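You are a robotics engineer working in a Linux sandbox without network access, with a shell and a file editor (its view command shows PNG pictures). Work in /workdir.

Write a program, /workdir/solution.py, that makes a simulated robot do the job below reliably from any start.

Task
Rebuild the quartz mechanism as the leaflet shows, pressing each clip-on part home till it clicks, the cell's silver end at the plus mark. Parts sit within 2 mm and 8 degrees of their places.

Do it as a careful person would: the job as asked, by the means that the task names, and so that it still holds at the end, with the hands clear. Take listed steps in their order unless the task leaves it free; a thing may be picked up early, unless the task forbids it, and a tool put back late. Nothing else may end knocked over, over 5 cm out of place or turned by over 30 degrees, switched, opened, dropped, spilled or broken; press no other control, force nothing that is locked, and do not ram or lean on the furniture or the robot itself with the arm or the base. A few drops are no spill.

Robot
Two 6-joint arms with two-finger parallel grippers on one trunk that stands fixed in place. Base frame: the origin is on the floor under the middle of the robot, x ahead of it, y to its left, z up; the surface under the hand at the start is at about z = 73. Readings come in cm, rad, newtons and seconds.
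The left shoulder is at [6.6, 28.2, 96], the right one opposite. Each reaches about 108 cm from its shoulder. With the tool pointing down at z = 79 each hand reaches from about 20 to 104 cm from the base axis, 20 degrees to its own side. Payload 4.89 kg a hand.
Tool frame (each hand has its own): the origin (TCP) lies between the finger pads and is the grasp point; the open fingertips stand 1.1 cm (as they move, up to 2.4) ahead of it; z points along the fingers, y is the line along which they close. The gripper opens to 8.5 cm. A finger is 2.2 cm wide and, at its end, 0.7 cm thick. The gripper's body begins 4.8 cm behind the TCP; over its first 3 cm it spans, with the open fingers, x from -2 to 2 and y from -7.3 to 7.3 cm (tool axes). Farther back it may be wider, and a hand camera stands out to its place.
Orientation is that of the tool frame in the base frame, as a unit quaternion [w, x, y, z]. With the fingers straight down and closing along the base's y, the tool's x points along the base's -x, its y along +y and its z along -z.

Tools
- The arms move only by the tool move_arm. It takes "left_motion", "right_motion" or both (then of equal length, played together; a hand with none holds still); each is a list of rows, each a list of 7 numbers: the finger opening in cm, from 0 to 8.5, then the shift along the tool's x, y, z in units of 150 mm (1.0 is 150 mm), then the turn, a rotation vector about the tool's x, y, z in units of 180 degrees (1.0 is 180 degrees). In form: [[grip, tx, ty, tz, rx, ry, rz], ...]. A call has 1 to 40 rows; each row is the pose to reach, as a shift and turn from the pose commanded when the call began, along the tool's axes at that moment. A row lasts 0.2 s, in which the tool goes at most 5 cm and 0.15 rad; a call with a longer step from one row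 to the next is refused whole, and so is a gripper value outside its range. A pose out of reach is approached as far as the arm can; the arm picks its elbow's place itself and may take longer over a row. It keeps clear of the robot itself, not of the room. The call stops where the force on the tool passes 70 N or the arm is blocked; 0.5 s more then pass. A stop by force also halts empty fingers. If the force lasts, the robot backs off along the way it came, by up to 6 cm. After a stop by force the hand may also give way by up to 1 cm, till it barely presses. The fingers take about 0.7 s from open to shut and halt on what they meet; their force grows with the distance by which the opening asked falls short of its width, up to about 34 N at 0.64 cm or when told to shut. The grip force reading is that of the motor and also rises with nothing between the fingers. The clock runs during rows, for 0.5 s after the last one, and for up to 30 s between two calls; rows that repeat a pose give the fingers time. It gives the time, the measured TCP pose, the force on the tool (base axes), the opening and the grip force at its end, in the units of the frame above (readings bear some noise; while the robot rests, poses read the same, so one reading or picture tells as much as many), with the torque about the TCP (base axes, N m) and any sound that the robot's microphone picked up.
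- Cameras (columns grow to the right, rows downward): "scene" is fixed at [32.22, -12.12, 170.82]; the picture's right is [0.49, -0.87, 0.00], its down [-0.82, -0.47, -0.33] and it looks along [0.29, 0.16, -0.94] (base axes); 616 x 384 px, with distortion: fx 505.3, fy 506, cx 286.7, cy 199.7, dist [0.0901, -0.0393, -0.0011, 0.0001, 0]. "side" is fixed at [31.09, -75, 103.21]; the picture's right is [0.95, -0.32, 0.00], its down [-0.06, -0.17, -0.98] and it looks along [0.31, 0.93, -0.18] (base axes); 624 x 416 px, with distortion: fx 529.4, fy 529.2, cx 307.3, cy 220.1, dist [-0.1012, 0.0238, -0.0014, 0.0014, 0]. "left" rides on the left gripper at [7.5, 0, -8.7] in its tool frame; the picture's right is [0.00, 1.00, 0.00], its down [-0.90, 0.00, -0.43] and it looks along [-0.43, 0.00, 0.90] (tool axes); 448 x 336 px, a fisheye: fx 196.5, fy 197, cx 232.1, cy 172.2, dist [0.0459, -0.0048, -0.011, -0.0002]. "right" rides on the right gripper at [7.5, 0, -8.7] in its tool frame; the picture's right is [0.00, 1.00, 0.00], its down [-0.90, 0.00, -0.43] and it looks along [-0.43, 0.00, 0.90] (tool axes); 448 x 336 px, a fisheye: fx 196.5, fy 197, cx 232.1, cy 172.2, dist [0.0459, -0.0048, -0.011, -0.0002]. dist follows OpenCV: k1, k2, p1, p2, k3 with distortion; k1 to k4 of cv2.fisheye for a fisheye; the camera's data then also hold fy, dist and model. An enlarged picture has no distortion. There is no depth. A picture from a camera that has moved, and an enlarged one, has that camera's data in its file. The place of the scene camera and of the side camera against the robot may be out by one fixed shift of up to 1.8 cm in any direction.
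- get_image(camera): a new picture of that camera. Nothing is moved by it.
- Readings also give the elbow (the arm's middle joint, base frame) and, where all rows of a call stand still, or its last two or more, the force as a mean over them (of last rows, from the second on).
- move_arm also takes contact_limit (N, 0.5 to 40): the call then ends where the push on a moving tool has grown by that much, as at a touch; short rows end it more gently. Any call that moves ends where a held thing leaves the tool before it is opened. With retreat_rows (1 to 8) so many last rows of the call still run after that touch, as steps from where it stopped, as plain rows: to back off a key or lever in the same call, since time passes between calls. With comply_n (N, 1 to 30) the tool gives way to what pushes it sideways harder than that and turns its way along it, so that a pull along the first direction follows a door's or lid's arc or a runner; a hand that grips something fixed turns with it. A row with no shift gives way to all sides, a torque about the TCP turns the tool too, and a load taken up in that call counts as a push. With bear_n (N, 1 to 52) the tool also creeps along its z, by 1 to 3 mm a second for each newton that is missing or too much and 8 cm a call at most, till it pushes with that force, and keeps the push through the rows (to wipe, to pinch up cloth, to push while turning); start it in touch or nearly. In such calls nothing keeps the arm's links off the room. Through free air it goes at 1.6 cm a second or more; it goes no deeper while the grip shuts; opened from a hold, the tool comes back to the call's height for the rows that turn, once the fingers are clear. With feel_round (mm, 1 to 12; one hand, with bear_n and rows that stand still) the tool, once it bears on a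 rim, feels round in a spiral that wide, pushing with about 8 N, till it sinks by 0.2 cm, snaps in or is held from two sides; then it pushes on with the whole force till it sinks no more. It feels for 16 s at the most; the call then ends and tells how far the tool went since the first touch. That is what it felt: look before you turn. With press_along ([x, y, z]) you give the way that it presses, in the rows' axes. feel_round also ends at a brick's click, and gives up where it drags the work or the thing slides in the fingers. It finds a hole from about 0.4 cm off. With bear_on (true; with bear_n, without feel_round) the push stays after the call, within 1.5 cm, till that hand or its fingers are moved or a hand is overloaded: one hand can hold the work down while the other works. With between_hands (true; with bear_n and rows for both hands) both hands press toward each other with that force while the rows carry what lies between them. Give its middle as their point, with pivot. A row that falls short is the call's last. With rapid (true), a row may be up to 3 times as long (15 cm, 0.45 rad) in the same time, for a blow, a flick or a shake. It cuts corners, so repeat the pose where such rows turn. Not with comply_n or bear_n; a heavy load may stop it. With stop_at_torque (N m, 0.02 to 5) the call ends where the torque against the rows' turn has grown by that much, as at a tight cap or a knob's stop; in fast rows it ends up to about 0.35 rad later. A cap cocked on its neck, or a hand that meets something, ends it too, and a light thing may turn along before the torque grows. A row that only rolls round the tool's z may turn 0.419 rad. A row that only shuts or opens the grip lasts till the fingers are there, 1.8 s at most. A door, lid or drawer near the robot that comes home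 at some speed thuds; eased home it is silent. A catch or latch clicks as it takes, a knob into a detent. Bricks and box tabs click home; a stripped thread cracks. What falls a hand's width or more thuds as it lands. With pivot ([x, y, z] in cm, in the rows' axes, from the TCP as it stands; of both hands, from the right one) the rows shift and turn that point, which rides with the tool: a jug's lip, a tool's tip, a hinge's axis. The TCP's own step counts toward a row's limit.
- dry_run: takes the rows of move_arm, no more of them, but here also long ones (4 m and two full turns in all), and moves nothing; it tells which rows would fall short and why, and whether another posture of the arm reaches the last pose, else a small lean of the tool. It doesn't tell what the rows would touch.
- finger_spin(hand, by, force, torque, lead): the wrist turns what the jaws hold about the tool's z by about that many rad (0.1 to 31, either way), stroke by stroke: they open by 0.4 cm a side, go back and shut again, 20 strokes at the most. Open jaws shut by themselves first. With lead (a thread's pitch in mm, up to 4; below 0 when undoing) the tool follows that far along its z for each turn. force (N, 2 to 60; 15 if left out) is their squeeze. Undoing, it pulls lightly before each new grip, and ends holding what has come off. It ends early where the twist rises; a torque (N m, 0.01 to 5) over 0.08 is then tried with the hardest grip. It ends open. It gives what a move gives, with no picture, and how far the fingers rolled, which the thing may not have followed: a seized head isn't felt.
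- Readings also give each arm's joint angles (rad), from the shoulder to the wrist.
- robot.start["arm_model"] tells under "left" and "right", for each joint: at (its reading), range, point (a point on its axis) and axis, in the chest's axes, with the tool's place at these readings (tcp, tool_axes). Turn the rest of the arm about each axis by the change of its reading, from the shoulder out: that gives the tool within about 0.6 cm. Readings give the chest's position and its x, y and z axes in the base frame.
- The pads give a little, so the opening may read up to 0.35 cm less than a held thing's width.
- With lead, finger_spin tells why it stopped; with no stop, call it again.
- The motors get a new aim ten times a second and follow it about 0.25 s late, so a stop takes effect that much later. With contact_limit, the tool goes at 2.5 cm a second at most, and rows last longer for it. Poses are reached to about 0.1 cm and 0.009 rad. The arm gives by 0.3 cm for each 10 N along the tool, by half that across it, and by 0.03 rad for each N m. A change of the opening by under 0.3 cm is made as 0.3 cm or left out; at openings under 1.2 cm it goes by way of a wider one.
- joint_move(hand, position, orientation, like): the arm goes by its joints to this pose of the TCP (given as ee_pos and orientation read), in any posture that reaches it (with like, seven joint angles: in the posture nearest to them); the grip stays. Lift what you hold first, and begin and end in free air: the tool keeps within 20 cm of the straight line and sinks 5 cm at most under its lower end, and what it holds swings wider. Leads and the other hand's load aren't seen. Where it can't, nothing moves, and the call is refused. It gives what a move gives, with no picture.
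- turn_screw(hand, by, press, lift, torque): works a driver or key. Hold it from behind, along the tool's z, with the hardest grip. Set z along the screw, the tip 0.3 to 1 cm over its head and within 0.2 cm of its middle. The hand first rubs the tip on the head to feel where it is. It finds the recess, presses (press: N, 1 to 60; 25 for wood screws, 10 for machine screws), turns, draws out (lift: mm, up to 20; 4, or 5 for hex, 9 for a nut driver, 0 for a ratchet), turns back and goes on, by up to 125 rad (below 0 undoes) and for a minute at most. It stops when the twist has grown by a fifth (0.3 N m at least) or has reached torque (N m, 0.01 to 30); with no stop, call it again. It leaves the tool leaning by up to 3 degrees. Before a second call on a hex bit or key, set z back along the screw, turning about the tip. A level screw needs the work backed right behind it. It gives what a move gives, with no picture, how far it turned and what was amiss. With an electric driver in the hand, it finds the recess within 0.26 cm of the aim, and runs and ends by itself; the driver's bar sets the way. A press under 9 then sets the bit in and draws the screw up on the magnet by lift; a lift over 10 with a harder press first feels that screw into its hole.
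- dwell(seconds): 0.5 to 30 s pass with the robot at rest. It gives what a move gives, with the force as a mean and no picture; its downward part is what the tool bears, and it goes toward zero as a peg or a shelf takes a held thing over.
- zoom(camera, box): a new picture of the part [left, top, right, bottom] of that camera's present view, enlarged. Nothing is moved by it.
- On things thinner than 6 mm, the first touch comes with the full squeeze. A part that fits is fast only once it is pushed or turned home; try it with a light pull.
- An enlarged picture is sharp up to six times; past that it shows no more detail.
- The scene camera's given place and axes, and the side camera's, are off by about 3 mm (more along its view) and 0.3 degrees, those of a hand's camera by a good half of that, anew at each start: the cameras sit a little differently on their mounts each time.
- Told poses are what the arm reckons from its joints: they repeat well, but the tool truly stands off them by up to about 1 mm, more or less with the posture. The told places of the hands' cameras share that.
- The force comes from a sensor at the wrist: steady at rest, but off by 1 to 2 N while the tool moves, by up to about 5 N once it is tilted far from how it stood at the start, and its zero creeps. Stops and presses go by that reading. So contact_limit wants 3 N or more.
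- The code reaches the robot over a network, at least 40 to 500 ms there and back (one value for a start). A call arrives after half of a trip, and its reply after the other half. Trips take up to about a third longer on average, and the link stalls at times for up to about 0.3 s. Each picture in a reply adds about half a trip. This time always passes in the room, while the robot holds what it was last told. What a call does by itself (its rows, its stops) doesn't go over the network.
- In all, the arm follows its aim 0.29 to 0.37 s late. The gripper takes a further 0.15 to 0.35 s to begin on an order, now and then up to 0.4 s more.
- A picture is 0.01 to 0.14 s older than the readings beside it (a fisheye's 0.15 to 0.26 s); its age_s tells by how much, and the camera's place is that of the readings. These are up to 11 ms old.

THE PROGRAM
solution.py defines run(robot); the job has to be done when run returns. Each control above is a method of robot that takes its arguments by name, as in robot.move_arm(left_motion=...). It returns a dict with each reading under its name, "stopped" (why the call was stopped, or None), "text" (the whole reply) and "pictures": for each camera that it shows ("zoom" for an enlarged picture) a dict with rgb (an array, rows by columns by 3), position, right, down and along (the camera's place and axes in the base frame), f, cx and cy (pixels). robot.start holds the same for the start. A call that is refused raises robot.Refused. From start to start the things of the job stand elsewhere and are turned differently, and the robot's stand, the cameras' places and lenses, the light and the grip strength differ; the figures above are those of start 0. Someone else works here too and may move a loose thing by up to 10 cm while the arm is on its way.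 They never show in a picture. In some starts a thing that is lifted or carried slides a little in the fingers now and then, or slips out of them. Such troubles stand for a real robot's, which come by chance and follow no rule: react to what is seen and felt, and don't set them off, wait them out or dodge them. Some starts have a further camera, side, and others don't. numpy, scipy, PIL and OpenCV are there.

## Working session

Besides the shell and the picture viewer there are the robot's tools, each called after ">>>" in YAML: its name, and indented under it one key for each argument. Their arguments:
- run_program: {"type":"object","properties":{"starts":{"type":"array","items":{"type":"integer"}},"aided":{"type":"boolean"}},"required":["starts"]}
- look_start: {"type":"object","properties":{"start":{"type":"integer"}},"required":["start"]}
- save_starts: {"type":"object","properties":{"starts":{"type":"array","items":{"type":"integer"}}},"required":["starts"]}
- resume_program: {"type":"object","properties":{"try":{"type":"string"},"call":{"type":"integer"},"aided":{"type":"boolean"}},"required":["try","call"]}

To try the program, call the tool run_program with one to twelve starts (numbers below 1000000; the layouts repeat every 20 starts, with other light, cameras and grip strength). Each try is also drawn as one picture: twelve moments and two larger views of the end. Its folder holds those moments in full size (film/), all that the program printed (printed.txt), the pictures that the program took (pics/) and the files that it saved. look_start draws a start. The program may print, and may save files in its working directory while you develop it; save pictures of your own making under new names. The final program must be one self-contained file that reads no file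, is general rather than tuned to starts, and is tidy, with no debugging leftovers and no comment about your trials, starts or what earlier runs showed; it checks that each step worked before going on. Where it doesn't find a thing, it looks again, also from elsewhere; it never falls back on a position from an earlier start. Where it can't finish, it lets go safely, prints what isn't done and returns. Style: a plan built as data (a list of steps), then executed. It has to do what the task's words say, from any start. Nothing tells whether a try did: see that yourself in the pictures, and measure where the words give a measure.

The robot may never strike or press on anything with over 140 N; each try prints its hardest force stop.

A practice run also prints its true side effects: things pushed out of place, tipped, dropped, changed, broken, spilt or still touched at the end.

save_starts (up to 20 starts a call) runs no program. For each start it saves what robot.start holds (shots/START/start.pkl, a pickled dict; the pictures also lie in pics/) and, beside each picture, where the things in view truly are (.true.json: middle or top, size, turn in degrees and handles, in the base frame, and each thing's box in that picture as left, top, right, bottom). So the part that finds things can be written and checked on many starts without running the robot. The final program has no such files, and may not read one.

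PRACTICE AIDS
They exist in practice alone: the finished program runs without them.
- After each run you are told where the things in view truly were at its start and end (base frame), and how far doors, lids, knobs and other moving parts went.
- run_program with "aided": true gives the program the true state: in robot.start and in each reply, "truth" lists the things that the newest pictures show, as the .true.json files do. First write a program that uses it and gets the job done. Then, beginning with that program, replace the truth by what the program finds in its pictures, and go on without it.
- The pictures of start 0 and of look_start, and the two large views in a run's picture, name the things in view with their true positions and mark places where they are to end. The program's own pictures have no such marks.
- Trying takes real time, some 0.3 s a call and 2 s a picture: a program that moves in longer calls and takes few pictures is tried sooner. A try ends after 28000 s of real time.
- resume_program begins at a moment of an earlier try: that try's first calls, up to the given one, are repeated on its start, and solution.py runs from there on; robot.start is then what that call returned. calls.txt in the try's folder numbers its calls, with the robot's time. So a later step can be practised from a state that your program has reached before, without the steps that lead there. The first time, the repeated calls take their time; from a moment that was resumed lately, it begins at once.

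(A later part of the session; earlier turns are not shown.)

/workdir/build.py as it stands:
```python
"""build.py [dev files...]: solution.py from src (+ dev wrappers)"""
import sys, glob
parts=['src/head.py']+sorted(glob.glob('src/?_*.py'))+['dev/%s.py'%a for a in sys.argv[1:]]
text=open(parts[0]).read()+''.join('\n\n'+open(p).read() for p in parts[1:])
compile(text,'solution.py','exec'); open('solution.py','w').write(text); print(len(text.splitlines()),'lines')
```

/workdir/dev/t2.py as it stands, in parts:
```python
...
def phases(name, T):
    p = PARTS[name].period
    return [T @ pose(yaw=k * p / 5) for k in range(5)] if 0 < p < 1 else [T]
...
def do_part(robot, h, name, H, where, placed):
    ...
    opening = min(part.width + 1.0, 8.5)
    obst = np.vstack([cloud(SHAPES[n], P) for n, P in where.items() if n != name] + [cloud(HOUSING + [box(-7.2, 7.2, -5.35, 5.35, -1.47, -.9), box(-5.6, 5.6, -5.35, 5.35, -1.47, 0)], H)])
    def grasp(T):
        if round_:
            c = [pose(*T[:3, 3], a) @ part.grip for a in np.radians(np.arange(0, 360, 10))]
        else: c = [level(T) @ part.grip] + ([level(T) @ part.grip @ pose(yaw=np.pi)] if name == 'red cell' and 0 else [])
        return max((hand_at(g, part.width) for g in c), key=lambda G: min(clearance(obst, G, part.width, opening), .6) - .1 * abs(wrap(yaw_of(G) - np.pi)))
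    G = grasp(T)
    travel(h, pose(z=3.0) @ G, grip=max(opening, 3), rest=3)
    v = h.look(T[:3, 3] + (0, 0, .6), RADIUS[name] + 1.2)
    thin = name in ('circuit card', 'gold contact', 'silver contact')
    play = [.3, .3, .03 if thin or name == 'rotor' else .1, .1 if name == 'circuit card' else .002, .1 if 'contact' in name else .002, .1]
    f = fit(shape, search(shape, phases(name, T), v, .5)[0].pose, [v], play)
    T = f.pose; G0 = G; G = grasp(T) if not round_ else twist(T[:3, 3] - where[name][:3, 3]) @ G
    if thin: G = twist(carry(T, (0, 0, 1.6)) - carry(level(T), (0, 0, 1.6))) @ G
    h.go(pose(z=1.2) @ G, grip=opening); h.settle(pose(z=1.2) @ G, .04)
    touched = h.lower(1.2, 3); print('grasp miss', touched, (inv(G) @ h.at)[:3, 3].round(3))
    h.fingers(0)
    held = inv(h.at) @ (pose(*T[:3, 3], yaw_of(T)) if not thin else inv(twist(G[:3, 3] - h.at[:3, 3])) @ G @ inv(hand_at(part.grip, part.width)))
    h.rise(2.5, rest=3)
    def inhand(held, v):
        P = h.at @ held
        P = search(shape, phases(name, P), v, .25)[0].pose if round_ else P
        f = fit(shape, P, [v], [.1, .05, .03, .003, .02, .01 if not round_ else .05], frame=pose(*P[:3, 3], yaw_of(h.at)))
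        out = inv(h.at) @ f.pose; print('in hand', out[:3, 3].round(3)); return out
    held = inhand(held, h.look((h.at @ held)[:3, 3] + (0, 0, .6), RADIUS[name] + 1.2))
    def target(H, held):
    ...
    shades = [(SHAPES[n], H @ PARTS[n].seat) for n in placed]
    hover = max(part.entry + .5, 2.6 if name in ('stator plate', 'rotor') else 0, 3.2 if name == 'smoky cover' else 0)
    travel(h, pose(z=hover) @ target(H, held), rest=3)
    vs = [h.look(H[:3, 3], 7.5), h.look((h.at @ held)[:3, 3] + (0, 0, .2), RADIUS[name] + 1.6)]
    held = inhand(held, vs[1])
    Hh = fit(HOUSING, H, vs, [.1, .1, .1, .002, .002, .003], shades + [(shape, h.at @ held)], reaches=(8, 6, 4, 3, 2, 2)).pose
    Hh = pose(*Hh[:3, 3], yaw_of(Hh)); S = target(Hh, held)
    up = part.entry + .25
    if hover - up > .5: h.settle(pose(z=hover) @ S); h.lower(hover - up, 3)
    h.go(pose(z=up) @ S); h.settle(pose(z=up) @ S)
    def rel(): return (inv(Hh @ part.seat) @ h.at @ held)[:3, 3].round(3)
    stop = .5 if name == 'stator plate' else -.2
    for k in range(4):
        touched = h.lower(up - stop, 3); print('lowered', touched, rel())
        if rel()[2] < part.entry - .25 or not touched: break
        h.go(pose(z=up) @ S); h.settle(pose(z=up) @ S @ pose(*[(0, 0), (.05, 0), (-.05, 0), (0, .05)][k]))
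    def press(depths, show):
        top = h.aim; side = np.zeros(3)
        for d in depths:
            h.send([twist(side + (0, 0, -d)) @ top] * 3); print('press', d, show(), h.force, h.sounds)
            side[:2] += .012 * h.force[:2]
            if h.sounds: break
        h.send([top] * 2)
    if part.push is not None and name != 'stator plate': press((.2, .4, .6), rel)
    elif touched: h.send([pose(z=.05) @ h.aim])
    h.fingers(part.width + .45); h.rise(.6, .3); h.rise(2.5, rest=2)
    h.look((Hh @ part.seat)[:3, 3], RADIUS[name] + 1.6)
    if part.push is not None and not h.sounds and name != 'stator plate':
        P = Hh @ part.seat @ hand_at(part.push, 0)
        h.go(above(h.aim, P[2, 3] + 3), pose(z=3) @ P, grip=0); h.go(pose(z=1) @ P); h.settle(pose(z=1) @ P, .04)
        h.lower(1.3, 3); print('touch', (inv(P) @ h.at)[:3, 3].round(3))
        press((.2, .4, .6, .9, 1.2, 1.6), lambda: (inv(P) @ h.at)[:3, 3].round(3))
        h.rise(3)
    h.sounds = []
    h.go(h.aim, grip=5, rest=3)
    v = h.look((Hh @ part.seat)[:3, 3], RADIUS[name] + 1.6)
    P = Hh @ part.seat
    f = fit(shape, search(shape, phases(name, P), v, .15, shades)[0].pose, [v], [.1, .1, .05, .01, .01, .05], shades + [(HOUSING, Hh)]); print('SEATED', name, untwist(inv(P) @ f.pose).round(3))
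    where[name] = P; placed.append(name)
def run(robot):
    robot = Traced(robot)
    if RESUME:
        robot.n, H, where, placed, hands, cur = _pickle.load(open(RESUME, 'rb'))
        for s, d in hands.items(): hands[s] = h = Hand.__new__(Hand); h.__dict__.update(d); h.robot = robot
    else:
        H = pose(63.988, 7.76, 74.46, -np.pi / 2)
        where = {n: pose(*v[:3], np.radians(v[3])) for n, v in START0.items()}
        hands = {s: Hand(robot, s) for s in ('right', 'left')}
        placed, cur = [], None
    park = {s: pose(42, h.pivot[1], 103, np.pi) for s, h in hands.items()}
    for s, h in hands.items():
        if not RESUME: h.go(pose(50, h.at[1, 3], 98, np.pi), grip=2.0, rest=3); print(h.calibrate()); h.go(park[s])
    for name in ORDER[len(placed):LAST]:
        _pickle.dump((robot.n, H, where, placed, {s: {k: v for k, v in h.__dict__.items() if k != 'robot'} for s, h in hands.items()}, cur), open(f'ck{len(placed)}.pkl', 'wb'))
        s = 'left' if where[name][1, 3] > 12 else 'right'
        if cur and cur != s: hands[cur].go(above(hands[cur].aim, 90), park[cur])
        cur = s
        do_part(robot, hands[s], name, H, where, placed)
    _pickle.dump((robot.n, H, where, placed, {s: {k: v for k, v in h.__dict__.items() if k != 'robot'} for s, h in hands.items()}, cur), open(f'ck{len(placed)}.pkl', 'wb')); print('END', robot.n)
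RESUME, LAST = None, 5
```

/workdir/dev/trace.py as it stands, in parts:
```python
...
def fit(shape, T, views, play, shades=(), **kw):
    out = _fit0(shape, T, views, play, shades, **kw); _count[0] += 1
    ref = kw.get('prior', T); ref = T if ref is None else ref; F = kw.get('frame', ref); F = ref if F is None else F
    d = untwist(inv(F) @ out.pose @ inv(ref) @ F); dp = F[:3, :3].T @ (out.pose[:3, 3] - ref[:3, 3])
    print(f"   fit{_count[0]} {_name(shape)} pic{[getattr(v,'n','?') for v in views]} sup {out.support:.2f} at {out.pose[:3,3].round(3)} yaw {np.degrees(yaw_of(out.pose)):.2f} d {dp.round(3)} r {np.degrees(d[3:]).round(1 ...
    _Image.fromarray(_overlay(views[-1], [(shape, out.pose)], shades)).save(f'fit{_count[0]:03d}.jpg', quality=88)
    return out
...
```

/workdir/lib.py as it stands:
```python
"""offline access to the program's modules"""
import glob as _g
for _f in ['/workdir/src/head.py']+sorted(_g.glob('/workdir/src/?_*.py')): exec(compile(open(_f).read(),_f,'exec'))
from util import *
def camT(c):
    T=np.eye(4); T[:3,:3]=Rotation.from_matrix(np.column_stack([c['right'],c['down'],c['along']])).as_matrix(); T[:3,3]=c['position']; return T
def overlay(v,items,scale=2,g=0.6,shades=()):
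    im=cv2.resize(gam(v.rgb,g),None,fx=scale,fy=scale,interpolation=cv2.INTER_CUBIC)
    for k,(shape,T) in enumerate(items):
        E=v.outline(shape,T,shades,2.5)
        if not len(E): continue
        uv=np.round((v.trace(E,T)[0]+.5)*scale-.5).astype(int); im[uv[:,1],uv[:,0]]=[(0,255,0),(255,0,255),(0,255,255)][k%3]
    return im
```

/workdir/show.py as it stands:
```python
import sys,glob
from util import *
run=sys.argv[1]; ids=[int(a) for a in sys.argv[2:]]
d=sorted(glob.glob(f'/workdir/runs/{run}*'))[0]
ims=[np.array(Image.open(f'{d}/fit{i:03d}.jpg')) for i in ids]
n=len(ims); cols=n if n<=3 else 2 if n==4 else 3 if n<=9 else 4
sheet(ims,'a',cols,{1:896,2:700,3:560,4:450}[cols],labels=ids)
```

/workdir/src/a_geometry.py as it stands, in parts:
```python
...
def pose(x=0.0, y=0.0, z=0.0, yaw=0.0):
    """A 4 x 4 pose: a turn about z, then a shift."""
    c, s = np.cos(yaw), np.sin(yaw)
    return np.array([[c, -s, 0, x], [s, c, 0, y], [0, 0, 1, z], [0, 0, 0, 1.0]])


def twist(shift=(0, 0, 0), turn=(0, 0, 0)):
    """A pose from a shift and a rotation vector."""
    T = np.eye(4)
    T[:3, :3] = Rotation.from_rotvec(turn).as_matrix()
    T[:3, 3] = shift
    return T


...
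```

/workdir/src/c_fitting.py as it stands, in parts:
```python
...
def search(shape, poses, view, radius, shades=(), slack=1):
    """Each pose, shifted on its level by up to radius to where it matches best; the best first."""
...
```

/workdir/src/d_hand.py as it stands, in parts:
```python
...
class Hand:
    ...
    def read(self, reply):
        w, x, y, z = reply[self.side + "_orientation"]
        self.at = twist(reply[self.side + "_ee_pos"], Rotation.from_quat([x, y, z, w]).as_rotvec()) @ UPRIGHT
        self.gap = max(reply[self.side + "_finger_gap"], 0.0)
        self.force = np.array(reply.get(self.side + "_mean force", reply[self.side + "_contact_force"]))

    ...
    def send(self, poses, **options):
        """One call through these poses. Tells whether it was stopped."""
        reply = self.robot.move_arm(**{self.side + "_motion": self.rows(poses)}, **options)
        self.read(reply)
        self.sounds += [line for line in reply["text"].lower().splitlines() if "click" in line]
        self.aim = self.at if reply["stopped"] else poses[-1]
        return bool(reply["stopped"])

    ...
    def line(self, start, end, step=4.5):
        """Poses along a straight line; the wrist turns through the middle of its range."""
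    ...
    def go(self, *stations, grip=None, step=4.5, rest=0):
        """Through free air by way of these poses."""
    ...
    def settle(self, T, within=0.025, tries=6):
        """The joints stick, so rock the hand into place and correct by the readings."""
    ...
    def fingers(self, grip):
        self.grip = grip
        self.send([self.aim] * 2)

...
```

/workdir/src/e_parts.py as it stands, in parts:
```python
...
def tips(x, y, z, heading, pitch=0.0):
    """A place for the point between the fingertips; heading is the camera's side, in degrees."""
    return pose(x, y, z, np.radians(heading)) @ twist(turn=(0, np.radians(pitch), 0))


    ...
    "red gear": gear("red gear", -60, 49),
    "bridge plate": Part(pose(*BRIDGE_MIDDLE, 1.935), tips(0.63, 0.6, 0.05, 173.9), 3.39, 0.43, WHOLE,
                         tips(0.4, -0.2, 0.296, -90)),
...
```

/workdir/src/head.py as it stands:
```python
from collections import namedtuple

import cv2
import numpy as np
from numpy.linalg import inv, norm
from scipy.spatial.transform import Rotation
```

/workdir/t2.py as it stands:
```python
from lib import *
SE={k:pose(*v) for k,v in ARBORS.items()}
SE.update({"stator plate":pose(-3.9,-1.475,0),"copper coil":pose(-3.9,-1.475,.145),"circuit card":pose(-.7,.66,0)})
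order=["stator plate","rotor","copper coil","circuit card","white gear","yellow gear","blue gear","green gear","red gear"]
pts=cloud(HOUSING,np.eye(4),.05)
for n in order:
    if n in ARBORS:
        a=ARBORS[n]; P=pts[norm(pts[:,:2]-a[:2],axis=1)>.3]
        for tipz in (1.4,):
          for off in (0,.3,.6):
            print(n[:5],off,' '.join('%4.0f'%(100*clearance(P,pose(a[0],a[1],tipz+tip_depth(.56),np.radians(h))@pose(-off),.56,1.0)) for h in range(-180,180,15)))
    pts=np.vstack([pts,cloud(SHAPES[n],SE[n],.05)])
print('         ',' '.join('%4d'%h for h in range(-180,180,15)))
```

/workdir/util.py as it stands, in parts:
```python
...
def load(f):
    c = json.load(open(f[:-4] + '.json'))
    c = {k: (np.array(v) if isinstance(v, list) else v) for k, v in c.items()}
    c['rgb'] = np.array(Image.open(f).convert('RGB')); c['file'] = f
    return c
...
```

```bash
cd /workdir && for r in 006 007 008 010; do echo "== $r"; awk '/^def run/{p=1} p' runs/${r}_start0/solution.py | head -34 | cut -c1-200; done; ls dev; cat runs/007_start0/printed.txt | head -50 | cut -c1-150
```

```text
== 006
def run(robot):
    A = Arm(robot, 'right')
    def show(tag):
        r = A.last
        e = np.array(r['right_ee_pos']) - A.p
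        a = Rot.from_matrix(quat_R(r['right_orientation']) @ A.R.T).as_rotvec()
        print(tag, r['clock'], (e * 10).round(1), (a * 1000).round(0), r['right_contact_force'], r.get('right_mean force'), r['right_finger_gap'], r['stopped'])
    t = time.time()
    A.go([50, -12, 80], DOWN, g=0); show('go')
    for i in range(2): A.go(A.p, hold=2); show('still')
    for d in [(0.02, 0, 0)] * 5 + [(-0.02, 0, 0)] * 5 + [(0, 0.02, 0)] * 3 + [(0, -0.05, 0)] * 3 + [(0, 0, -0.2)] * 4 + [(0, 0, -1), (0, 0, 1)] * 3 + [(3, 0, 0), (-3, 0, 0), (0, 3, 0), (0, -3, 0)]:
        A.go(A.p + d); show(d)
    print('real', time.time() - t)
    A.go([50, -24, 77]); show('go')
    p = A.p.copy()
    for i in range(3):
        A.go([50, -24, 74.9], step=0.2 if i else 1, contact_limit=3); print(A.last['text']); show('touch')
        A.go(A.p, hold=3); show('still')
        A.go(p); show('up')
    A.go([50, -24, 75.6]); show('')
    for k in range(8):
        A.go(A.p - [0, 0, 0.06], hold=2); show(A.p[2].round(2))
    A.go(p)
    A.go([50, -24, 75.6])
    A.go(A.p, hold=8, bear_n=10); print(A.last['text'])
    A.go(p)
== 007
def run(robot):
    A = Arm(robot, 'right')
    rad = np.array([.826, .563, 0]); tan = np.array([-.563, .826, 0]); up = np.array([0, 0, 1.])
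    def err():
        e = (np.array(A.last['right_ee_pos']) - A.p) * 10
        return '(%.1f %.1f %.1f)' % (e @ rad, e @ tan, e[2])
    def path(pts):
        rows = [[A.g, *(A.R.T @ (np.array(p) - A.p) / 15), 0, 0, 0] for p in pts]
        A.last = robot.move_arm(right_motion=[[float(v) for v in r] for r in rows]); A.p = np.array(pts[-1], float)
    A.go([50, -22, 80], DOWN)
    for g in (8.5, 6, 3, 1.5):
        A.go(A.p, g=g, hold=4); print(g, A.last['right_finger_gap'])
        if g > 4:
            for s in (-1, 1): zoom_at(robot, A, A.p + [0, s * g / 2, -0.8], 40)
        else: zoom_at(robot, A, A.p + [0, 0, -1.3], 45)
    A.go([50, -12, 80], DOWN)
    for name, d in (('tan', tan), ('rad', rad), ('up', up)):
        for s, n in ((1, 16), (-1, 12)):
            out = []
            for k in range(n): A.go(A.p + s * 0.02 * d); out.append(err())
            print(name, s, ' '.join(out))
    rng = np.random.default_rng(0); c = A.p.copy()
    for mode in ('plain', 'slow', 'dither', 'dither2'):
        out = []
        for k in range(10):
            t = c + rng.uniform(-1, 1, 3)
            w = np.array([.1, .1, .1]) * (rad + tan + up)
            if mode == 'plain': path([t])
            if mode == 'slow': path([t + w * 3] * 2 + [t + w * a for a in np.linspace(3, 0, 8)])
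            if mode == 'dither': path([t + w * a for a in (2, 2, -1.5, -1.5, 1.1, 1.1, -.8, -.8, .6, .6, -.4, -.4, .2, .2, 0)])
            if mode == 'dither2': path([t + w * a for a in (2, -2, 1.5, -1.5, 1, -1, .7, -.7, .4, -.4, 0)])
            out.append(err())
        print(mode, ' '.join(out))
    out = []
== 008
def run(robot):
    robot = Traced(robot)
    H0 = pose(63.988, 7.785, 74.46, -np.pi / 2)
    hands = [Hand(robot, s) for s in ('right', 'left')]
    for h in hands:
        y = h.at[1, 3]
        h.go(pose(52, y, 95, np.pi), grip=2.0, rest=3)
        print(h.calibrate(), untwist(h.mount @ inv(h.told_mount)).round(3))
        print(h.calibrate(), untwist(h.mount @ inv(h.told_mount)).round(3))
        h.go(pose(45, 1.1 * h.pivot[1], 95, np.pi))
    for h in hands:
        for head in (-90, 0, 180):
            T = H0 @ pose(0, 2.8, 2.4 + 4.5, np.radians(head))
            h.go(pose(z=6) @ T, T, grip=0, rest=3)
            print('mount check', (inv(h.at) @ camera_pose(robot.zoom(camera=h.side, box=[100, 100, 200, 200])['pictures']['zoom']) @ inv(h.told_mount))[:3, 3].round(3))
            v = [h.look(H0[:3, 3], 7)]
            f = fit(HOUSING, search(HOUSING, [H0], v[0], 0.5)[0].pose, v, [.3, .3, .3, .003, .003, .02])
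            h.go(H0 @ pose(0, 2.8, 2.4 + 1.5, np.radians(head)), rest=3)
            v = [h.look(H0[:3, 3], 7), h.look(carry(H0, (0, 2.8, 0)), 3.5)]
            f = fit(HOUSING, f.pose, v, [.3, .3, .3, .003, .003, .02])
            for k in range(2):
                h.go(H0 @ pose(0, 2.8, 2.4 + .5, np.radians(head))); h.settle(H0 @ pose(0, 2.8, 2.4 + .5, np.radians(head)))
                h.lower(1.0, 3)
                print('touch', (inv(f.pose) @ h.at)[:3, 3].round(3), (inv(H0) @ h.at)[:3, 3].round(3))
            h.rise(8)
        h.go(pose(45, 1.1 * h.pivot[1], 95, np.pi))
== 010
def run(robot):
    H0 = pose(63.988, 7.785, 74.46, -np.pi / 2)
    robot = Traced(robot); rng = np.random.default_rng(0)
    h = Hand(robot, 'right')
    h.go(pose(52, -18, 95, np.pi), grip=2.0, rest=3); h.calibrate()
    for head in (-90, 0):
        T = H0 @ pose(0, 2.8, 2.4 + 4.5, np.radians(head))
        h.go(pose(z=6) @ T, T, grip=0, rest=3)
        for k in range(7):
            if k not in (3, 4): h.go(twist(rng.uniform(-.3, .3, 3)) @ T, rest=2)
            a0 = h.at
            v = h.look(H0[:3, 3], 6); a2 = h.at; k or print(robot.last["text"], list(robot.last)); h.read(robot.dwell(seconds=0.5)); a1 = h.at
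            f = _fit0(HOUSING, search(HOUSING, [H0], v, 0.5)[0].pose, [v], [.3, .3, .3, .003, .003, .02])
            d = a1[:3, 3] - a2[:3, 3]
            print('X move-zoom', (a0 - a1)[:3, 3].round(3), 'tool-cam', d.round(3), untwist(inv(a2) @ a1)[3:].round(4), 'Hcam', f.pose[:3, 3].round(3), 'Htool', (f.pose[:3, 3] + d).round(3), 'aim', (a
        h.rise(8)
t1.py
t2.py
t3.py
trace.py
8.5 8.53
6 6.05
3 3.03
1.5 1.53
tan 1 (-0.3 -0.1 0.0) (-0.3 -0.3 0.0) (-0.3 -0.5 0.0) (-0.2 0.3 0.0) (-0.3 0.0 0.0) (-0.3 -0.2 0.0) (-0.3 -0.4 0.0) (0.7 0.1 0.0) (0.6 -0.3 0.1) (0.6 
tan -1 (0.5 0.6 0.0) (0.4 -0.2 0.2) (0.4 0.0 0.2) (0.4 0.2 0.2) (0.4 0.4 0.2) (0.4 0.6 0.2) (0.4 -0.3 0.0) (0.5 0.0 0.0) (0.4 0.1 0.0) (0.4 0.3 0.0) (
rad 1 (0.3 -0.3 0.1) (0.1 -0.3 0.1) (-0.1 -0.3 0.1) (-0.3 -0.3 0.1) (0.7 -0.1 0.3) (0.5 -0.1 0.3) (0.3 -0.1 0.3) (0.1 -0.1 0.3) (0.8 -0.4 0.1) (0.6 -0
rad -1 (0.4 -0.4 0.2) (0.6 -0.4 0.2) (0.8 -0.4 0.2) (-0.0 -0.1 0.2) (0.2 -0.1 0.2) (0.4 -0.1 0.2) (0.6 -0.0 0.2) (0.8 -0.1 0.2) (0.1 -0.2 0.1) (0.3 -0
up 1 (0.7 -0.1 -0.1) (0.7 -0.1 -0.3) (0.7 -0.1 -0.5) (0.7 -0.1 -0.7) (0.6 -0.1 0.1) (0.7 -0.1 0.0) (0.6 -0.1 -0.2) (0.6 -0.1 -0.4) (0.7 -0.1 -0.6) (0.
up -1 (0.3 -0.2 -0.2) (0.3 -0.2 0.0) (0.3 -0.2 0.2) (0.3 -0.2 0.4) (0.1 0.0 -0.2) (0.1 0.0 0.0) (0.1 0.0 0.2) (0.1 0.0 0.4) (0.1 0.0 0.6) (0.1 -0.1 -0
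plain (0.0 0.1 0.3) (-0.4 -0.3 -0.2) (0.2 0.4 -0.2) (0.4 -0.3 0.3) (-0.1 -0.0 -0.5) (0.2 -0.2 0.1) (0.7 0.0 -0.1) (-0.1 0.0 -0.3) (0.7 -0.1 0.1) (0.3 
slow (0.3 -0.1 0.3) (0.8 -0.1 -0.2) (0.2 0.1 -0.3) (0.4 -0.4 0.1) (0.7 -0.1 0.1) (1.0 -0.3 0.0) (-0.2 -0.4 0.1) (-0.1 -0.3 -0.3) (0.3 -0.2 0.1) (0.8 -
dither (-0.2 0.4 -0.2) (0.2 -0.1 -0.4) (0.1 -0.2 0.1) (0.6 -0.0 0.1) (0.4 0.1 0.2) (-0.1 0.2 -0.5) (0.5 -0.1 0.0) (0.4 -0.4 0.1) (0.3 -0.1 0.1) (0.1 -
dither2 (-0.3 0.0 -0.3) (-0.0 -0.4 -0.1) (0.3 -0.4 0.1) (0.1 -0.2 -0.4) (0.2 -0.3 0.1) (0.1 -0.2 -0.0) (0.1 0.1 -0.2) (-0.0 -0.2 -0.0) (0.4 -0.2 0.2) 
descend (-0.1 0.6 0.5) (-0.0 0.4 0.3) (-0.0 0.4 0.3) (0.2 0.2 0.6) (0.3 0.4 0.5)
descend (-0.1 -0.1 0.0) (0.3 0.0 -0.1) (0.5 0.0 0.5) (0.5 -0.3 0.4) (0.5 -0.2 0.4)
descend (-0.0 0.5 0.1) (0.9 -0.0 0.4) (1.0 0.4 0.4) (0.1 0.5 0.2) (0.1 0.4 0.7)
descend (-0.2 -0.1 0.0) (-0.1 -0.2 0.5) (0.0 -0.1 0.3) (0.2 -0.0 0.5) (0.2 -0.0 0.2)
descend (0.5 0.1 0.0) (0.5 0.1 0.1) (0.6 0.3 0.1) (0.5 0.5 0.5) (0.5 0.2 0.4)
descend (0.3 -0.4 0.2) (0.6 0.0 0.1) (0.4 -0.3 0.3) (0.6 0.2 0.5) (0.6 0.0 0.1)
```

```bash
cd /workdir && python3 - <<'E'
s=open('dev/t2.py').read()
s=s.replace("    f = fit(shape, search(shape, phases(name, T), v, .5)[0].pose, [v], play)\n",
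"""    starts = phases(name, T) if not thin else [T @ twist(turn=np.array([a, 0, 0] if name == 'circuit card' else [0, a, 0])) for a in (-.087, .087)]
    f = fit(shape, search(shape, starts, v, .17 if thin else .4)[0].pose, [v], play)
""")
s=s.replace("RESUME, LAST = None, 5","RESUME, LAST = '/workdir/runs/014_start0/ck3.pkl', 16")
s=s.replace("robot.n, H, where, placed, hands, cur = _pickle.load(open(RESUME, 'rb'))","robot.n, H, where, placed, hands, cur = _pickle.load(open(RESUME, 'rb')); H = pose(64.05, 7.73, 74.48, -np.pi / 2)")
s=s.replace("h.settle(pose(z=1.2) @ G, .04)","h.settle(pose(z=1.2) @ G, .05, 2)").replace("h.settle(pose(z=1) @ P, .04)","h.settle(pose(z=1) @ P, .06, 1)").replace("h.settle(pose(z=hover) @ S); ","")
s=s.replace("h.settle(pose(z=up) @ S)\n","h.settle(pose(z=up) @ S, .035, 3)\n").replace("(0, .05)][k]))","(0, .05)][k]), .035, 2)")
open('dev/t2.py','w').write(s)
E
python3 build.py trace t2; python3 -c "
import pickle; print(pickle.load(open('runs/014_start0/ck3.pkl','rb'))[0])"
```

```text
805 lines
101
```

>>> resume_program:
  try: "014_start0"
  call: 101

```text
start 0: the program crashed; ended at 498 s after 153 calls; force stops 0; side effects: none; picture: runs/015_start0/film.png
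truly, at the start (base frame, cm): stator plate middle [68.3, -16.7, 75.0], turned -89.0 degrees; copper coil middle [61.8, -6.7, 75.5], turned -89.0 degrees; rotor middle [56.8, 2.9, 73.9], turned -164.0 degrees; white gear middle [57.9, -0.3, 73.8], turned 29.0 degrees; yellow gear middle [67.0, 23.9, 73.7], turned 88.0 degrees; blue gear middle [55.5, 31.6, 75.5], turned -72.0 degrees; red gear middle [58.9, 21.1, 75.4], turned -72.0 degrees; green gear middle [51.9, 24.6, 75.4], turned -72.0 degrees; circuit card middle [61.6, -11.9, 74.9], turned -89.0 degrees; bridge plate middle [67.7, -9.0, 75.0], turned -89.0 degrees; gold contact middle [61.9, -17.5, 74.9], turned -89.0 degrees; silver contact middle [62.0, -21.8, 74.9], turned -89.0 degrees; smoky cover middle [50.6, 6.2, 74.1], turned -99.0 degrees; setting wheel middle [81.7, -17.5, 73.6], turned 29.0 degrees; hanger plate middle [68.1, -21.8, 75.0], turned -89.0 degrees; red cell middle [42.0, 6.0, 73.7], turned -36.0 degrees
truly, at the end (base frame, cm): stator plate middle [62.6, 10.9, 74.6], turned -90.0 degrees; copper coil middle [62.5, 11.6, 75.2], turned -90.0 degrees; rotor middle [61.5, 10.4, 75.4], turned -122.0 degrees; white gear middle [62.7, 9.4, 75.6], turned -19.0 degrees; yellow gear middle [61.7, 8.0, 75.7], turned 128.0 degrees; blue gear middle [62.8, 6.7, 75.8], turned -41.0 degrees; red gear middle [61.4, 5.4, 75.9], turned -41.0 degrees; green gear middle [63.7, 4.8, 75.9], turned -141.0 degrees; circuit card middle [64.5, 8.4, 75.5], turned -90.0 degrees; bridge plate middle [70.2, -9.0, 74.5], turned -87.0 degrees; gold contact middle [61.9, -17.5, 74.9], turned -89.0 degrees; silver contact middle [61.9, -21.8, 74.9], turned -89.0 degrees; smoky cover middle [50.6, 6.2, 74.1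], turned -99.0 degrees; setting wheel middle [81.7, -17.5, 73.6], turned 29.0 degrees; hanger plate middle [68.0, -21.8, 75.0], turned -89.0 degrees; red cell middle [42.0, 6.0, 73.7], turned -36.0 degrees
Traceback (most recent call last):
  File "solution.py", line 803, in run
    do_part(robot, hands[s], name, H, where, placed)
    ~~~~~~~^^^^^^^^^^^^^^^^^^^^^^^^^^^^^^^^^^^^^^^^^
  File "solution.py", line 734, in do_part
    h.rise(2.5, rest=3)
    ~~~~~~^^^^^^^^^^^^^
  File "solution.py", line 561, in rise
    self.go(pose(z=height) @ self.aim, step=step, rest=rest)
    ~~~~~~~^^^^^^^^^^^^^^^^^^^^^^^^^^^^^^^^^^^^^^^^^^^^^^^^^
  File "solution.py", line 543, in go
    raise Trouble(f"the {self.side} arm did not get through")
<run_path>.Trouble: the right arm did not get through
```

```bash
cd /workdir && cat > brief.py <<'E'
import sys,glob,re
d=sorted(glob.glob(f'/workdir/runs/{sys.argv[1]}*'))[0]
a,b=(int(sys.argv[2]),int(sys.argv[3])) if len(sys.argv)>3 else (0,10**9)
n=0
for l in open(d+'/log.txt'):
    m=re.match(r' c(\d+)',l)
    if m: n=int(m[1])
    if not a<=n<=b: continue
    if m and len(sys.argv)<=3 and not re.search(r'\] \w',l.split(' F ')[-1].replace('stopped in row','')): continue
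    print(l.rstrip()[:230].replace('the force on the tool changed by as much as was asked','touch'))
E
python3 brief.py 015; tail -12 runs/015*/log.txt | cut -c1-250
```

```text
===== circuit card 101
   fit1 circuit card pic[103] sup 0.91 at [ 61.795 -11.875  74.001] yaw -88.96 d [-0.018 -0.009  0.001] r [-0.5 -0.   0. ]
grasp miss False [-0.003 -0.004 -0.023]
   fit2 circuit card pic[110] sup 0.67 at [ 61.641 -11.875  76.483] yaw -89.07 d [0.016 0.01  0.001] r [-0.   0.1 -0.2]
in hand [ 1.966  0.015 -3.857]
   fit3 circuit card pic[113] sup 0.86 at [64.64   8.402 75.484] yaw -89.72 d [ 0.    -0.001  0.002] r [-0. -0.  0.]
in hand [ 1.966  0.013 -3.855]
   fit4 housing pic[112, 113] sup 0.73 at [64.055  7.698 74.437] yaw -89.94 d [ 0.032  0.005 -0.043] r [-0.  -0.   0.1]
 c116 t233 r n3 g0.00 {'contact_limit': 3} -> [64.72, 6.44, 78.34] gap 0.17 gf 27.3 F [0.3, 0.6, -0.2] heard: snap | stopped in row 3 (right hand): touch
lowered True [-0.023 -0.026  0.056]
press 0.2 [-0.028 -0.014  0.039] [-0.2   0.34  2.61] []
press 0.4 [-0.024 -0.005  0.042] [1.02 1.01 5.68] []
press 0.6 [-0.028  0.007  0.039] [-2.04 -1.33 10.17] []
touch [ 0.    -0.134 -0.037]
press 0.2 [ 0.01  -0.134 -0.087] [3.48 0.47 3.12] []
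press 0.4 [ 0.    -0.184 -0.287] [3.08 0.57 3.18] []
press 0.6 [ 0.02  -0.174 -0.447] [3.54 0.34 2.98] []
press 0.9 [ 0.01  -0.204 -0.517] [1.57 0.4  7.38] []
press 1.2 [ 0.01  -0.214 -0.527] [ 0.08 -0.5  13.03] []
press 1.6 [ 0.02  -0.224 -0.537] [-1.75 -1.97 20.87] []
   fit5 circuit card pic[137] sup 0.83 at [64.674  8.355 74.437] yaw -89.52 d [-0.038  0.004 -0.   ] r [-0.2 -0.   0.4]
SEATED circuit card [ 0.044 -0.042 -0.    -0.003 -0.001  0.007]
===== white gear 137
   fit6 white gear pic[139] sup 0.77 at [57.884 -0.352 73.021] yaw 7.81 d [-0.013 -0.002  0.021] r [-0.   0.   0.6]
grasp miss False [ 0.14  -0.032  0.061]
   fit7 white gear pic[146] sup 0.54 at [57.845 -0.355 75.492] yaw 7.79 d [0.011 0.007 0.001] r [-0.  0. -0.]
in hand [-0.132  0.019 -3.627]
   fit8 white gear pic[149] sup 0.68 at [62.603  9.334 76.805] yaw -41.88 d [ 0.003 -0.005  0.003] r [-0.  -0.1  0.3]
in hand [-0.13   0.015 -3.624]
   fit9 housing pic[148, 149] sup 0.81 at [64.022  7.725 74.479] yaw -90.01 d [ 0.005 -0.028 -0.001] r [-0. -0. -0.]
lowered True [ 0.029 -0.113  0.012]
   fit10 white gear pic[161] sup 0.60 at [62.647  9.396 74.786] yaw -86.33 d [-0.003 -0.005  0.013] r [-0.1 -0.1  0.1]
SEATED white gear [ 0.03  -0.067  0.013 -0.001 -0.002  0.064]
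===== yellow gear 162
   fit11 yellow gear pic[164] sup 0.50 at [67.036 23.967 73.004] yaw 6.12 d [-0.008 -0.004  0.004] r [-0.   0.  -0.1]
grasp miss False [-0.024  0.016 -0.011]
   fit12 yellow gear pic[169] sup 0.45 at [67.02  23.959 75.473] yaw 6.09 d [-0.    -0.007 -0.001] r [-0.  -0.1 -0. ]
in hand [ 0.01   0.001 -3.347]
   fit13 yellow gear pic[172] sup 0.38 at [61.751  7.972 76.817] yaw 46.41 d [ 0.014 -0.008  0.004] r [0.  0.1 0.6]
in hand [ 0.024  0.007 -3.343]
   fit14 housing pic[171, 172] sup 0.74 at [64.071  7.717 74.551] yaw -89.84 d [0.013 0.021 0.071] r [-0.  -0.1  0.2]
lowered True [-0.003  0.011 -0.018]
   fit15 yellow gear pic[181] sup 0.51 at [61.723  7.966 75.065] yaw -86.66 d [-0.004  0.006 -0.   ] r [ 0.  -0.1  0.1]
SEATED yellow gear [ 0.014 -0.038 -0.     0.001 -0.001  0.056]
===== blue gear 181
   fit16 blue gear pic[183] sup 0.59 at [55.511 31.643 74.941] yaw 0.08 d [-0.04  -0.006  0.071] r [-0.  -0.   0.1]
grasp miss False [-0.07  -0.035 -0.058]
   fit17 blue gear pic[189] sup 0.36 at [55.443 31.636 77.458] yaw -0.09 d [ 0.017  0.007 -0.004] r [ 0.  -0.1 -0.2]
in hand [ 0.116  0.026 -3.083]
   fit18 blue gear pic[192] sup 0.55 at [62.878  6.748 76.733] yaw 30.41 d [0.008 0.004 0.005] r [ 0.  -0.   0.5]
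in hand [ 0.047  0.016 -3.077]
   fit19 housing pic[191, 192] sup 0.73 at [64.083  7.724 74.537] yaw -89.91 d [0.006 0.033 0.057] r [-0.  -0.1  0.1]
lowered True [-0.018  0.011  0.011]
   fit20 blue gear pic[202] sup 0.53 at [62.854  6.753 75.287] yaw -87.14 d [ 0.004 -0.001  0.015] r [ 0.1 -0.1 -0.6]
SEATED blue gear [-0.022  0.018  0.015  0.002 -0.002  0.048]
===== green gear 202
   fit21 green gear pic[204] sup 0.51 at [51.977 24.709 74.867] yaw 5.89 d [-0.011 -0.002 -0.003] r [-0.  -0.   0.1]
grasp miss False [-0.013  0.019 -0.023]
   fit22 green gear pic[210] sup 0.39 at [51.959 24.709 77.318] yaw 13.54 d [-0.007  0.01   0.001] r [-0.  0. -1.]
in hand [ 0.051 -0.005 -2.882]
   fit23 green gear pic[213] sup 0.44 at [63.66   4.804 78.387] yaw -48.70 d [ 0.008  0.007 -0.001] r [ 0.  -0.  -0.6]
in hand [ 0.033  0.023 -2.884]
   fit24 housing pic[212, 213] sup 0.83 at [64.086  7.813 74.53 ] yaw -89.74 d [-0.083  0.036  0.05 ] r [ 0.  -0.   0.3]
lowered True [ 0.049  0.058 -0.04 ]
   fit25 green gear pic[224] sup 0.43 at [63.702  4.942 75.49 ] yaw -83.98 d [ 0.    -0.002  0.004] r [ 0.  0. -0.]
SEATED green gear [-0.031 -0.06   0.004  0.001  0.001  0.1  ]
===== red gear 224
   fit26 red gear pic[226] sup 0.65 at [58.933 21.189 74.915] yaw 6.03 d [-0.026  0.002  0.045] r [ 0.  -0.   0.2]
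grasp miss False [-0.007 -0.031 -0.001]
   fit27 red gear pic[231] sup 0.40 at [58.85  21.202 77.374] yaw 5.98 d [-0.001  0.002 -0.001] r [ 0.   0.2 -0. ]
in hand [ 0.092  0.009 -2.916]
   fit28 red gear pic[234] sup 0.48 at [61.448  5.436 76.789] yaw 36.41 d [-0.001  0.005  0.005] r [-0.  -0.1  0.3]
in hand [ 0.024  0.013 -2.911]
   fit29 housing pic[233, 234] sup 0.67 at [64.115  7.712 74.5  ] yaw -89.84 d [0.018 0.065 0.02 ] r [-0.  -0.   0.2]
lowered True [ 0.008 -0.065  0.053]
   fit30 red gear pic[246] sup 0.56 at [61.466  5.392 75.481] yaw -87.98 d [ 0.015 -0.022  0.024] r [0.2 0.1 0.4]
SEATED red gear [ 0.011 -0.098  0.024  0.003  0.001  0.032]
===== bridge plate 247
   fit31 bridge plate pic[249] sup 0.86 at [67.674 -8.366 74.896] yaw -89.07 d [-0.027  0.009  0.036] r [ 0.  -0.  -0.1]
grasp miss False [-0.006  0.024  0.036]
   fit30 red gear pic[246] sup 0.56 at [61.466  5.392 75.481] yaw -87.98 d [ 0.015 -0.022  0.024] r [0.2 0.1 0.4]
SEATED red gear [ 0.011 -0.098  0.024  0.003  0.001  0.032]
 c247 t482 l n12 g5.00  -> [41.95, 41.88, 103.04] gap 5.0 gf 0.1 F [0.2, -0.4, 0.7] 
===== bridge plate 247
 c248 t487 r n17 g4.39  -> [68.24, -8.93, 80.31] gap 4.39 gf 0.1 F [0.73, 0.58, 0.5] 
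   fit31 bridge plate pic[249] sup 0.86 at [67.674 -8.366 74.896] yaw -89.07 d [-0.027  0.009  0.036] r [ 0.  -0.  -0.1]
 c250 t489 r n1 g4.39  -> [68.28, -8.94, 78.62] gap 4.39 gf 0.1 F [-0.2, 0.4, 0.8] 
 c251 t492 r n9 g4.39  -> [68.24, -8.98, 78.51] gap 4.39 gf 0.0 F [0.5, 0.4, 0.5] 
 c252 t494 r n4 g4.39 {'contact_limit': 3} -> [68.26, -8.99, 77.35] gap 4.39 gf 0.1 F [0.3, 0.3, 0.5] 
grasp miss False [-0.006  0.024  0.036]
 c253 t496 r n2 g0.00  -> [68.28, -8.95, 77.6] gap 0.0 gf 23.9 F [-0.67, -0.1, 6.31] 
 c254 t498 r n5 g0.00  -> [68.22, -9.01, 79.73] gap 0.0 gf 27.3 F [0.3, -0.2, 0.0] stopped in row 3 (right hand): the held thing left the tool
```

```bash
cd /workdir && ls runs/015*/film runs/015*/pics | tail -22; python3 show.py 015 31 30 28 25 23 17
```

```text
253_zoom.json
253_zoom.png
254_zoom.json
254_zoom.png
264_zoom.json
264_zoom.png
266_zoom.json
266_zoom.png
268_zoom.json
268_zoom.png
274_zoom.json
274_zoom.png
276_zoom.json
276_zoom.png
277_zoom.json
277_zoom.png
288_zoom.json
288_zoom.png
290_zoom.json
290_zoom.png
293_zoom.json
293_zoom.png
```

View /workdir/v/a.png

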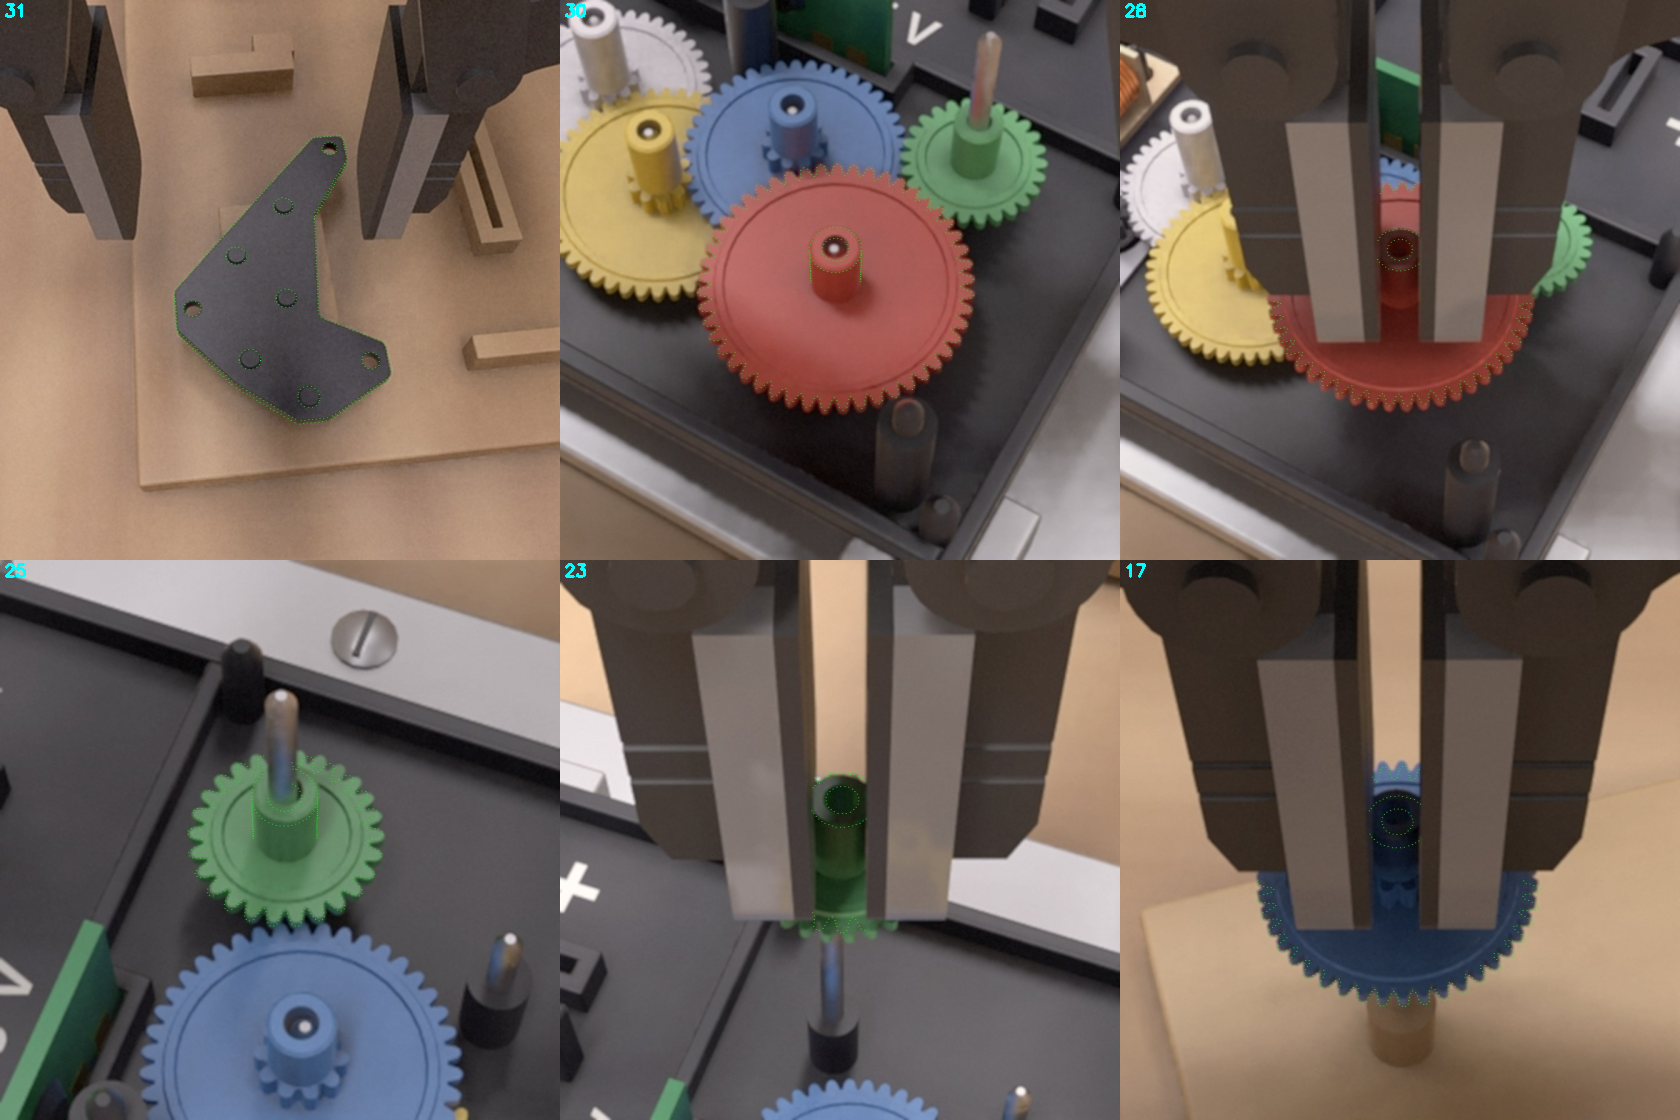

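```bash
cd /workdir
python3 - <<'E'
s=open('src/e_parts.py').read()
s=s.replace("tips(0.63, 0.6, 0.05, 173.9), 3.39","tips(0.6, -1.2, -0.25, -90), 7.6")
open('src/e_parts.py','w').write(s)
s=open('src/d_hand.py').read()
s=s.replace('''if "click" in line]''','''if line.startswith("heard")]''')
open('src/d_hand.py','w').write(s)
s=open('dev/t2.py').read()
s=s.replace("'/workdir/runs/014_start0/ck3.pkl', 16","'/workdir/runs/015_start0/ck9.pkl', 16")
s=s.replace("if part.push is not None and name != 'stator plate': press(","if part.push is not None and not h.sounds: press(")
s=s.replace("    h.fingers(0)\n","    h.fingers(0); h.sounds = []\n")
s=s.replace("h.go(h.aim, grip=5, rest=3)","h.go(h.aim, grip=8.5, rest=4)")
s=s.replace("grip=max(opening, 3)","grip=8.5 if part.width > 2 else 3")
open('dev/t2.py','w').write(s)
E
python3 build.py trace t2; python3 -c "
import pickle; print(pickle.load(open('runs/015_start0/ck9.pkl','rb'))[0])"
```

```text
805 lines
246
```

>>> resume_program:
  try: "015_start0"
  call: 246

```text
start 0: the program crashed; ended at 799 s after 170 calls; force stops 0; side effects: none; picture: runs/016_start0/film.png
truly, at the start (base frame, cm): stator plate middle [68.3, -16.7, 75.0], turned -89.0 degrees; copper coil middle [61.8, -6.7, 75.5], turned -89.0 degrees; rotor middle [56.8, 2.9, 73.9], turned -164.0 degrees; white gear middle [57.9, -0.3, 73.8], turned 29.0 degrees; yellow gear middle [67.0, 23.9, 73.7], turned 88.0 degrees; blue gear middle [55.5, 31.6, 75.5], turned -72.0 degrees; red gear middle [58.9, 21.1, 75.4], turned -72.0 degrees; green gear middle [51.9, 24.6, 75.4], turned -72.0 degrees; circuit card middle [61.6, -11.9, 74.9], turned -89.0 degrees; bridge plate middle [67.7, -9.0, 75.0], turned -89.0 degrees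; gold contact middle [61.9, -17.5, 74.9], turned -89.0 degrees; silver contact middle [62.0, -21.8, 74.9], turned -89.0 degrees; smoky cover middle [50.6, 6.2, 74.1], turned -99.0 degrees; setting wheel middle [81.7, -17.5, 73.6], turned 29.0 degrees; hanger plate middle [68.1, -21.8, 75.0], turned -89.0 degrees; red cell middle [42.0, 6.0, 73.7], turned -36.0 degrees
truly, at the end (base frame, cm): stator plate middle [62.7, 11.0, 74.6], turned -90.0 degrees; copper coil middle [62.6, 11.7, 75.2], turned -90.0 degrees; rotor middle [61.6, 10.5, 75.4], turned -121.0 degrees; white gear middle [62.8, 9.5, 75.6], turned -20.0 degrees; yellow gear middle [61.8, 8.0, 75.7], turned 128.0 degrees; blue gear middle [62.9, 6.8, 75.8], turned -41.0 degrees; red gear middle [61.5, 5.5, 75.9], turned -41.0 degrees; green gear middle [63.7, 4.9, 75.9], turned -141.0 degrees; circuit card middle [64.6, 8.5, 75.5], turned -90.0 degrees; bridge plate middle [62.0, 7.2, 76.6], turned -90.0 degrees; gold contact middle [67.5, 5.9, 75.1], turned -91.0 degrees; silver contact middle [67.4, 9.5, 75.1], turned -90.0 degrees; smoky cover middle [62.3, 7.8, 76.0], turned -90.0 degrees; setting wheel middle [81.7, -17.5, 73.6], turned 29.0 degrees; hanger plate middle [68.1, -22.0, 75.0], turned -89.0 degrees; red cell middle [42.0, 6.0, 73.7], turned -36.0 degrees
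Traceback (most recent call last):
  File "solution.py", line 803, in run
    do_part(robot, hands[s], name, H, where, placed)
    ~~~~~~~^^^^^^^^^^^^^^^^^^^^^^^^^^^^^^^^^^^^^^^^^
  File "solution.py", line 734, in do_part
    h.rise(2.5, rest=3)
    ~~~~~~^^^^^^^^^^^^^
  File "solution.py", line 561, in rise
    self.go(pose(z=height) @ self.aim, step=step, rest=rest)
    ~~~~~~~^^^^^^^^^^^^^^^^^^^^^^^^^^^^^^^^^^^^^^^^^^^^^^^^^
  File "solution.py", line 543, in go
    raise Trouble(f"the {self.side} arm did not get through")
<run_path>.Trouble: the right arm did not get through
```

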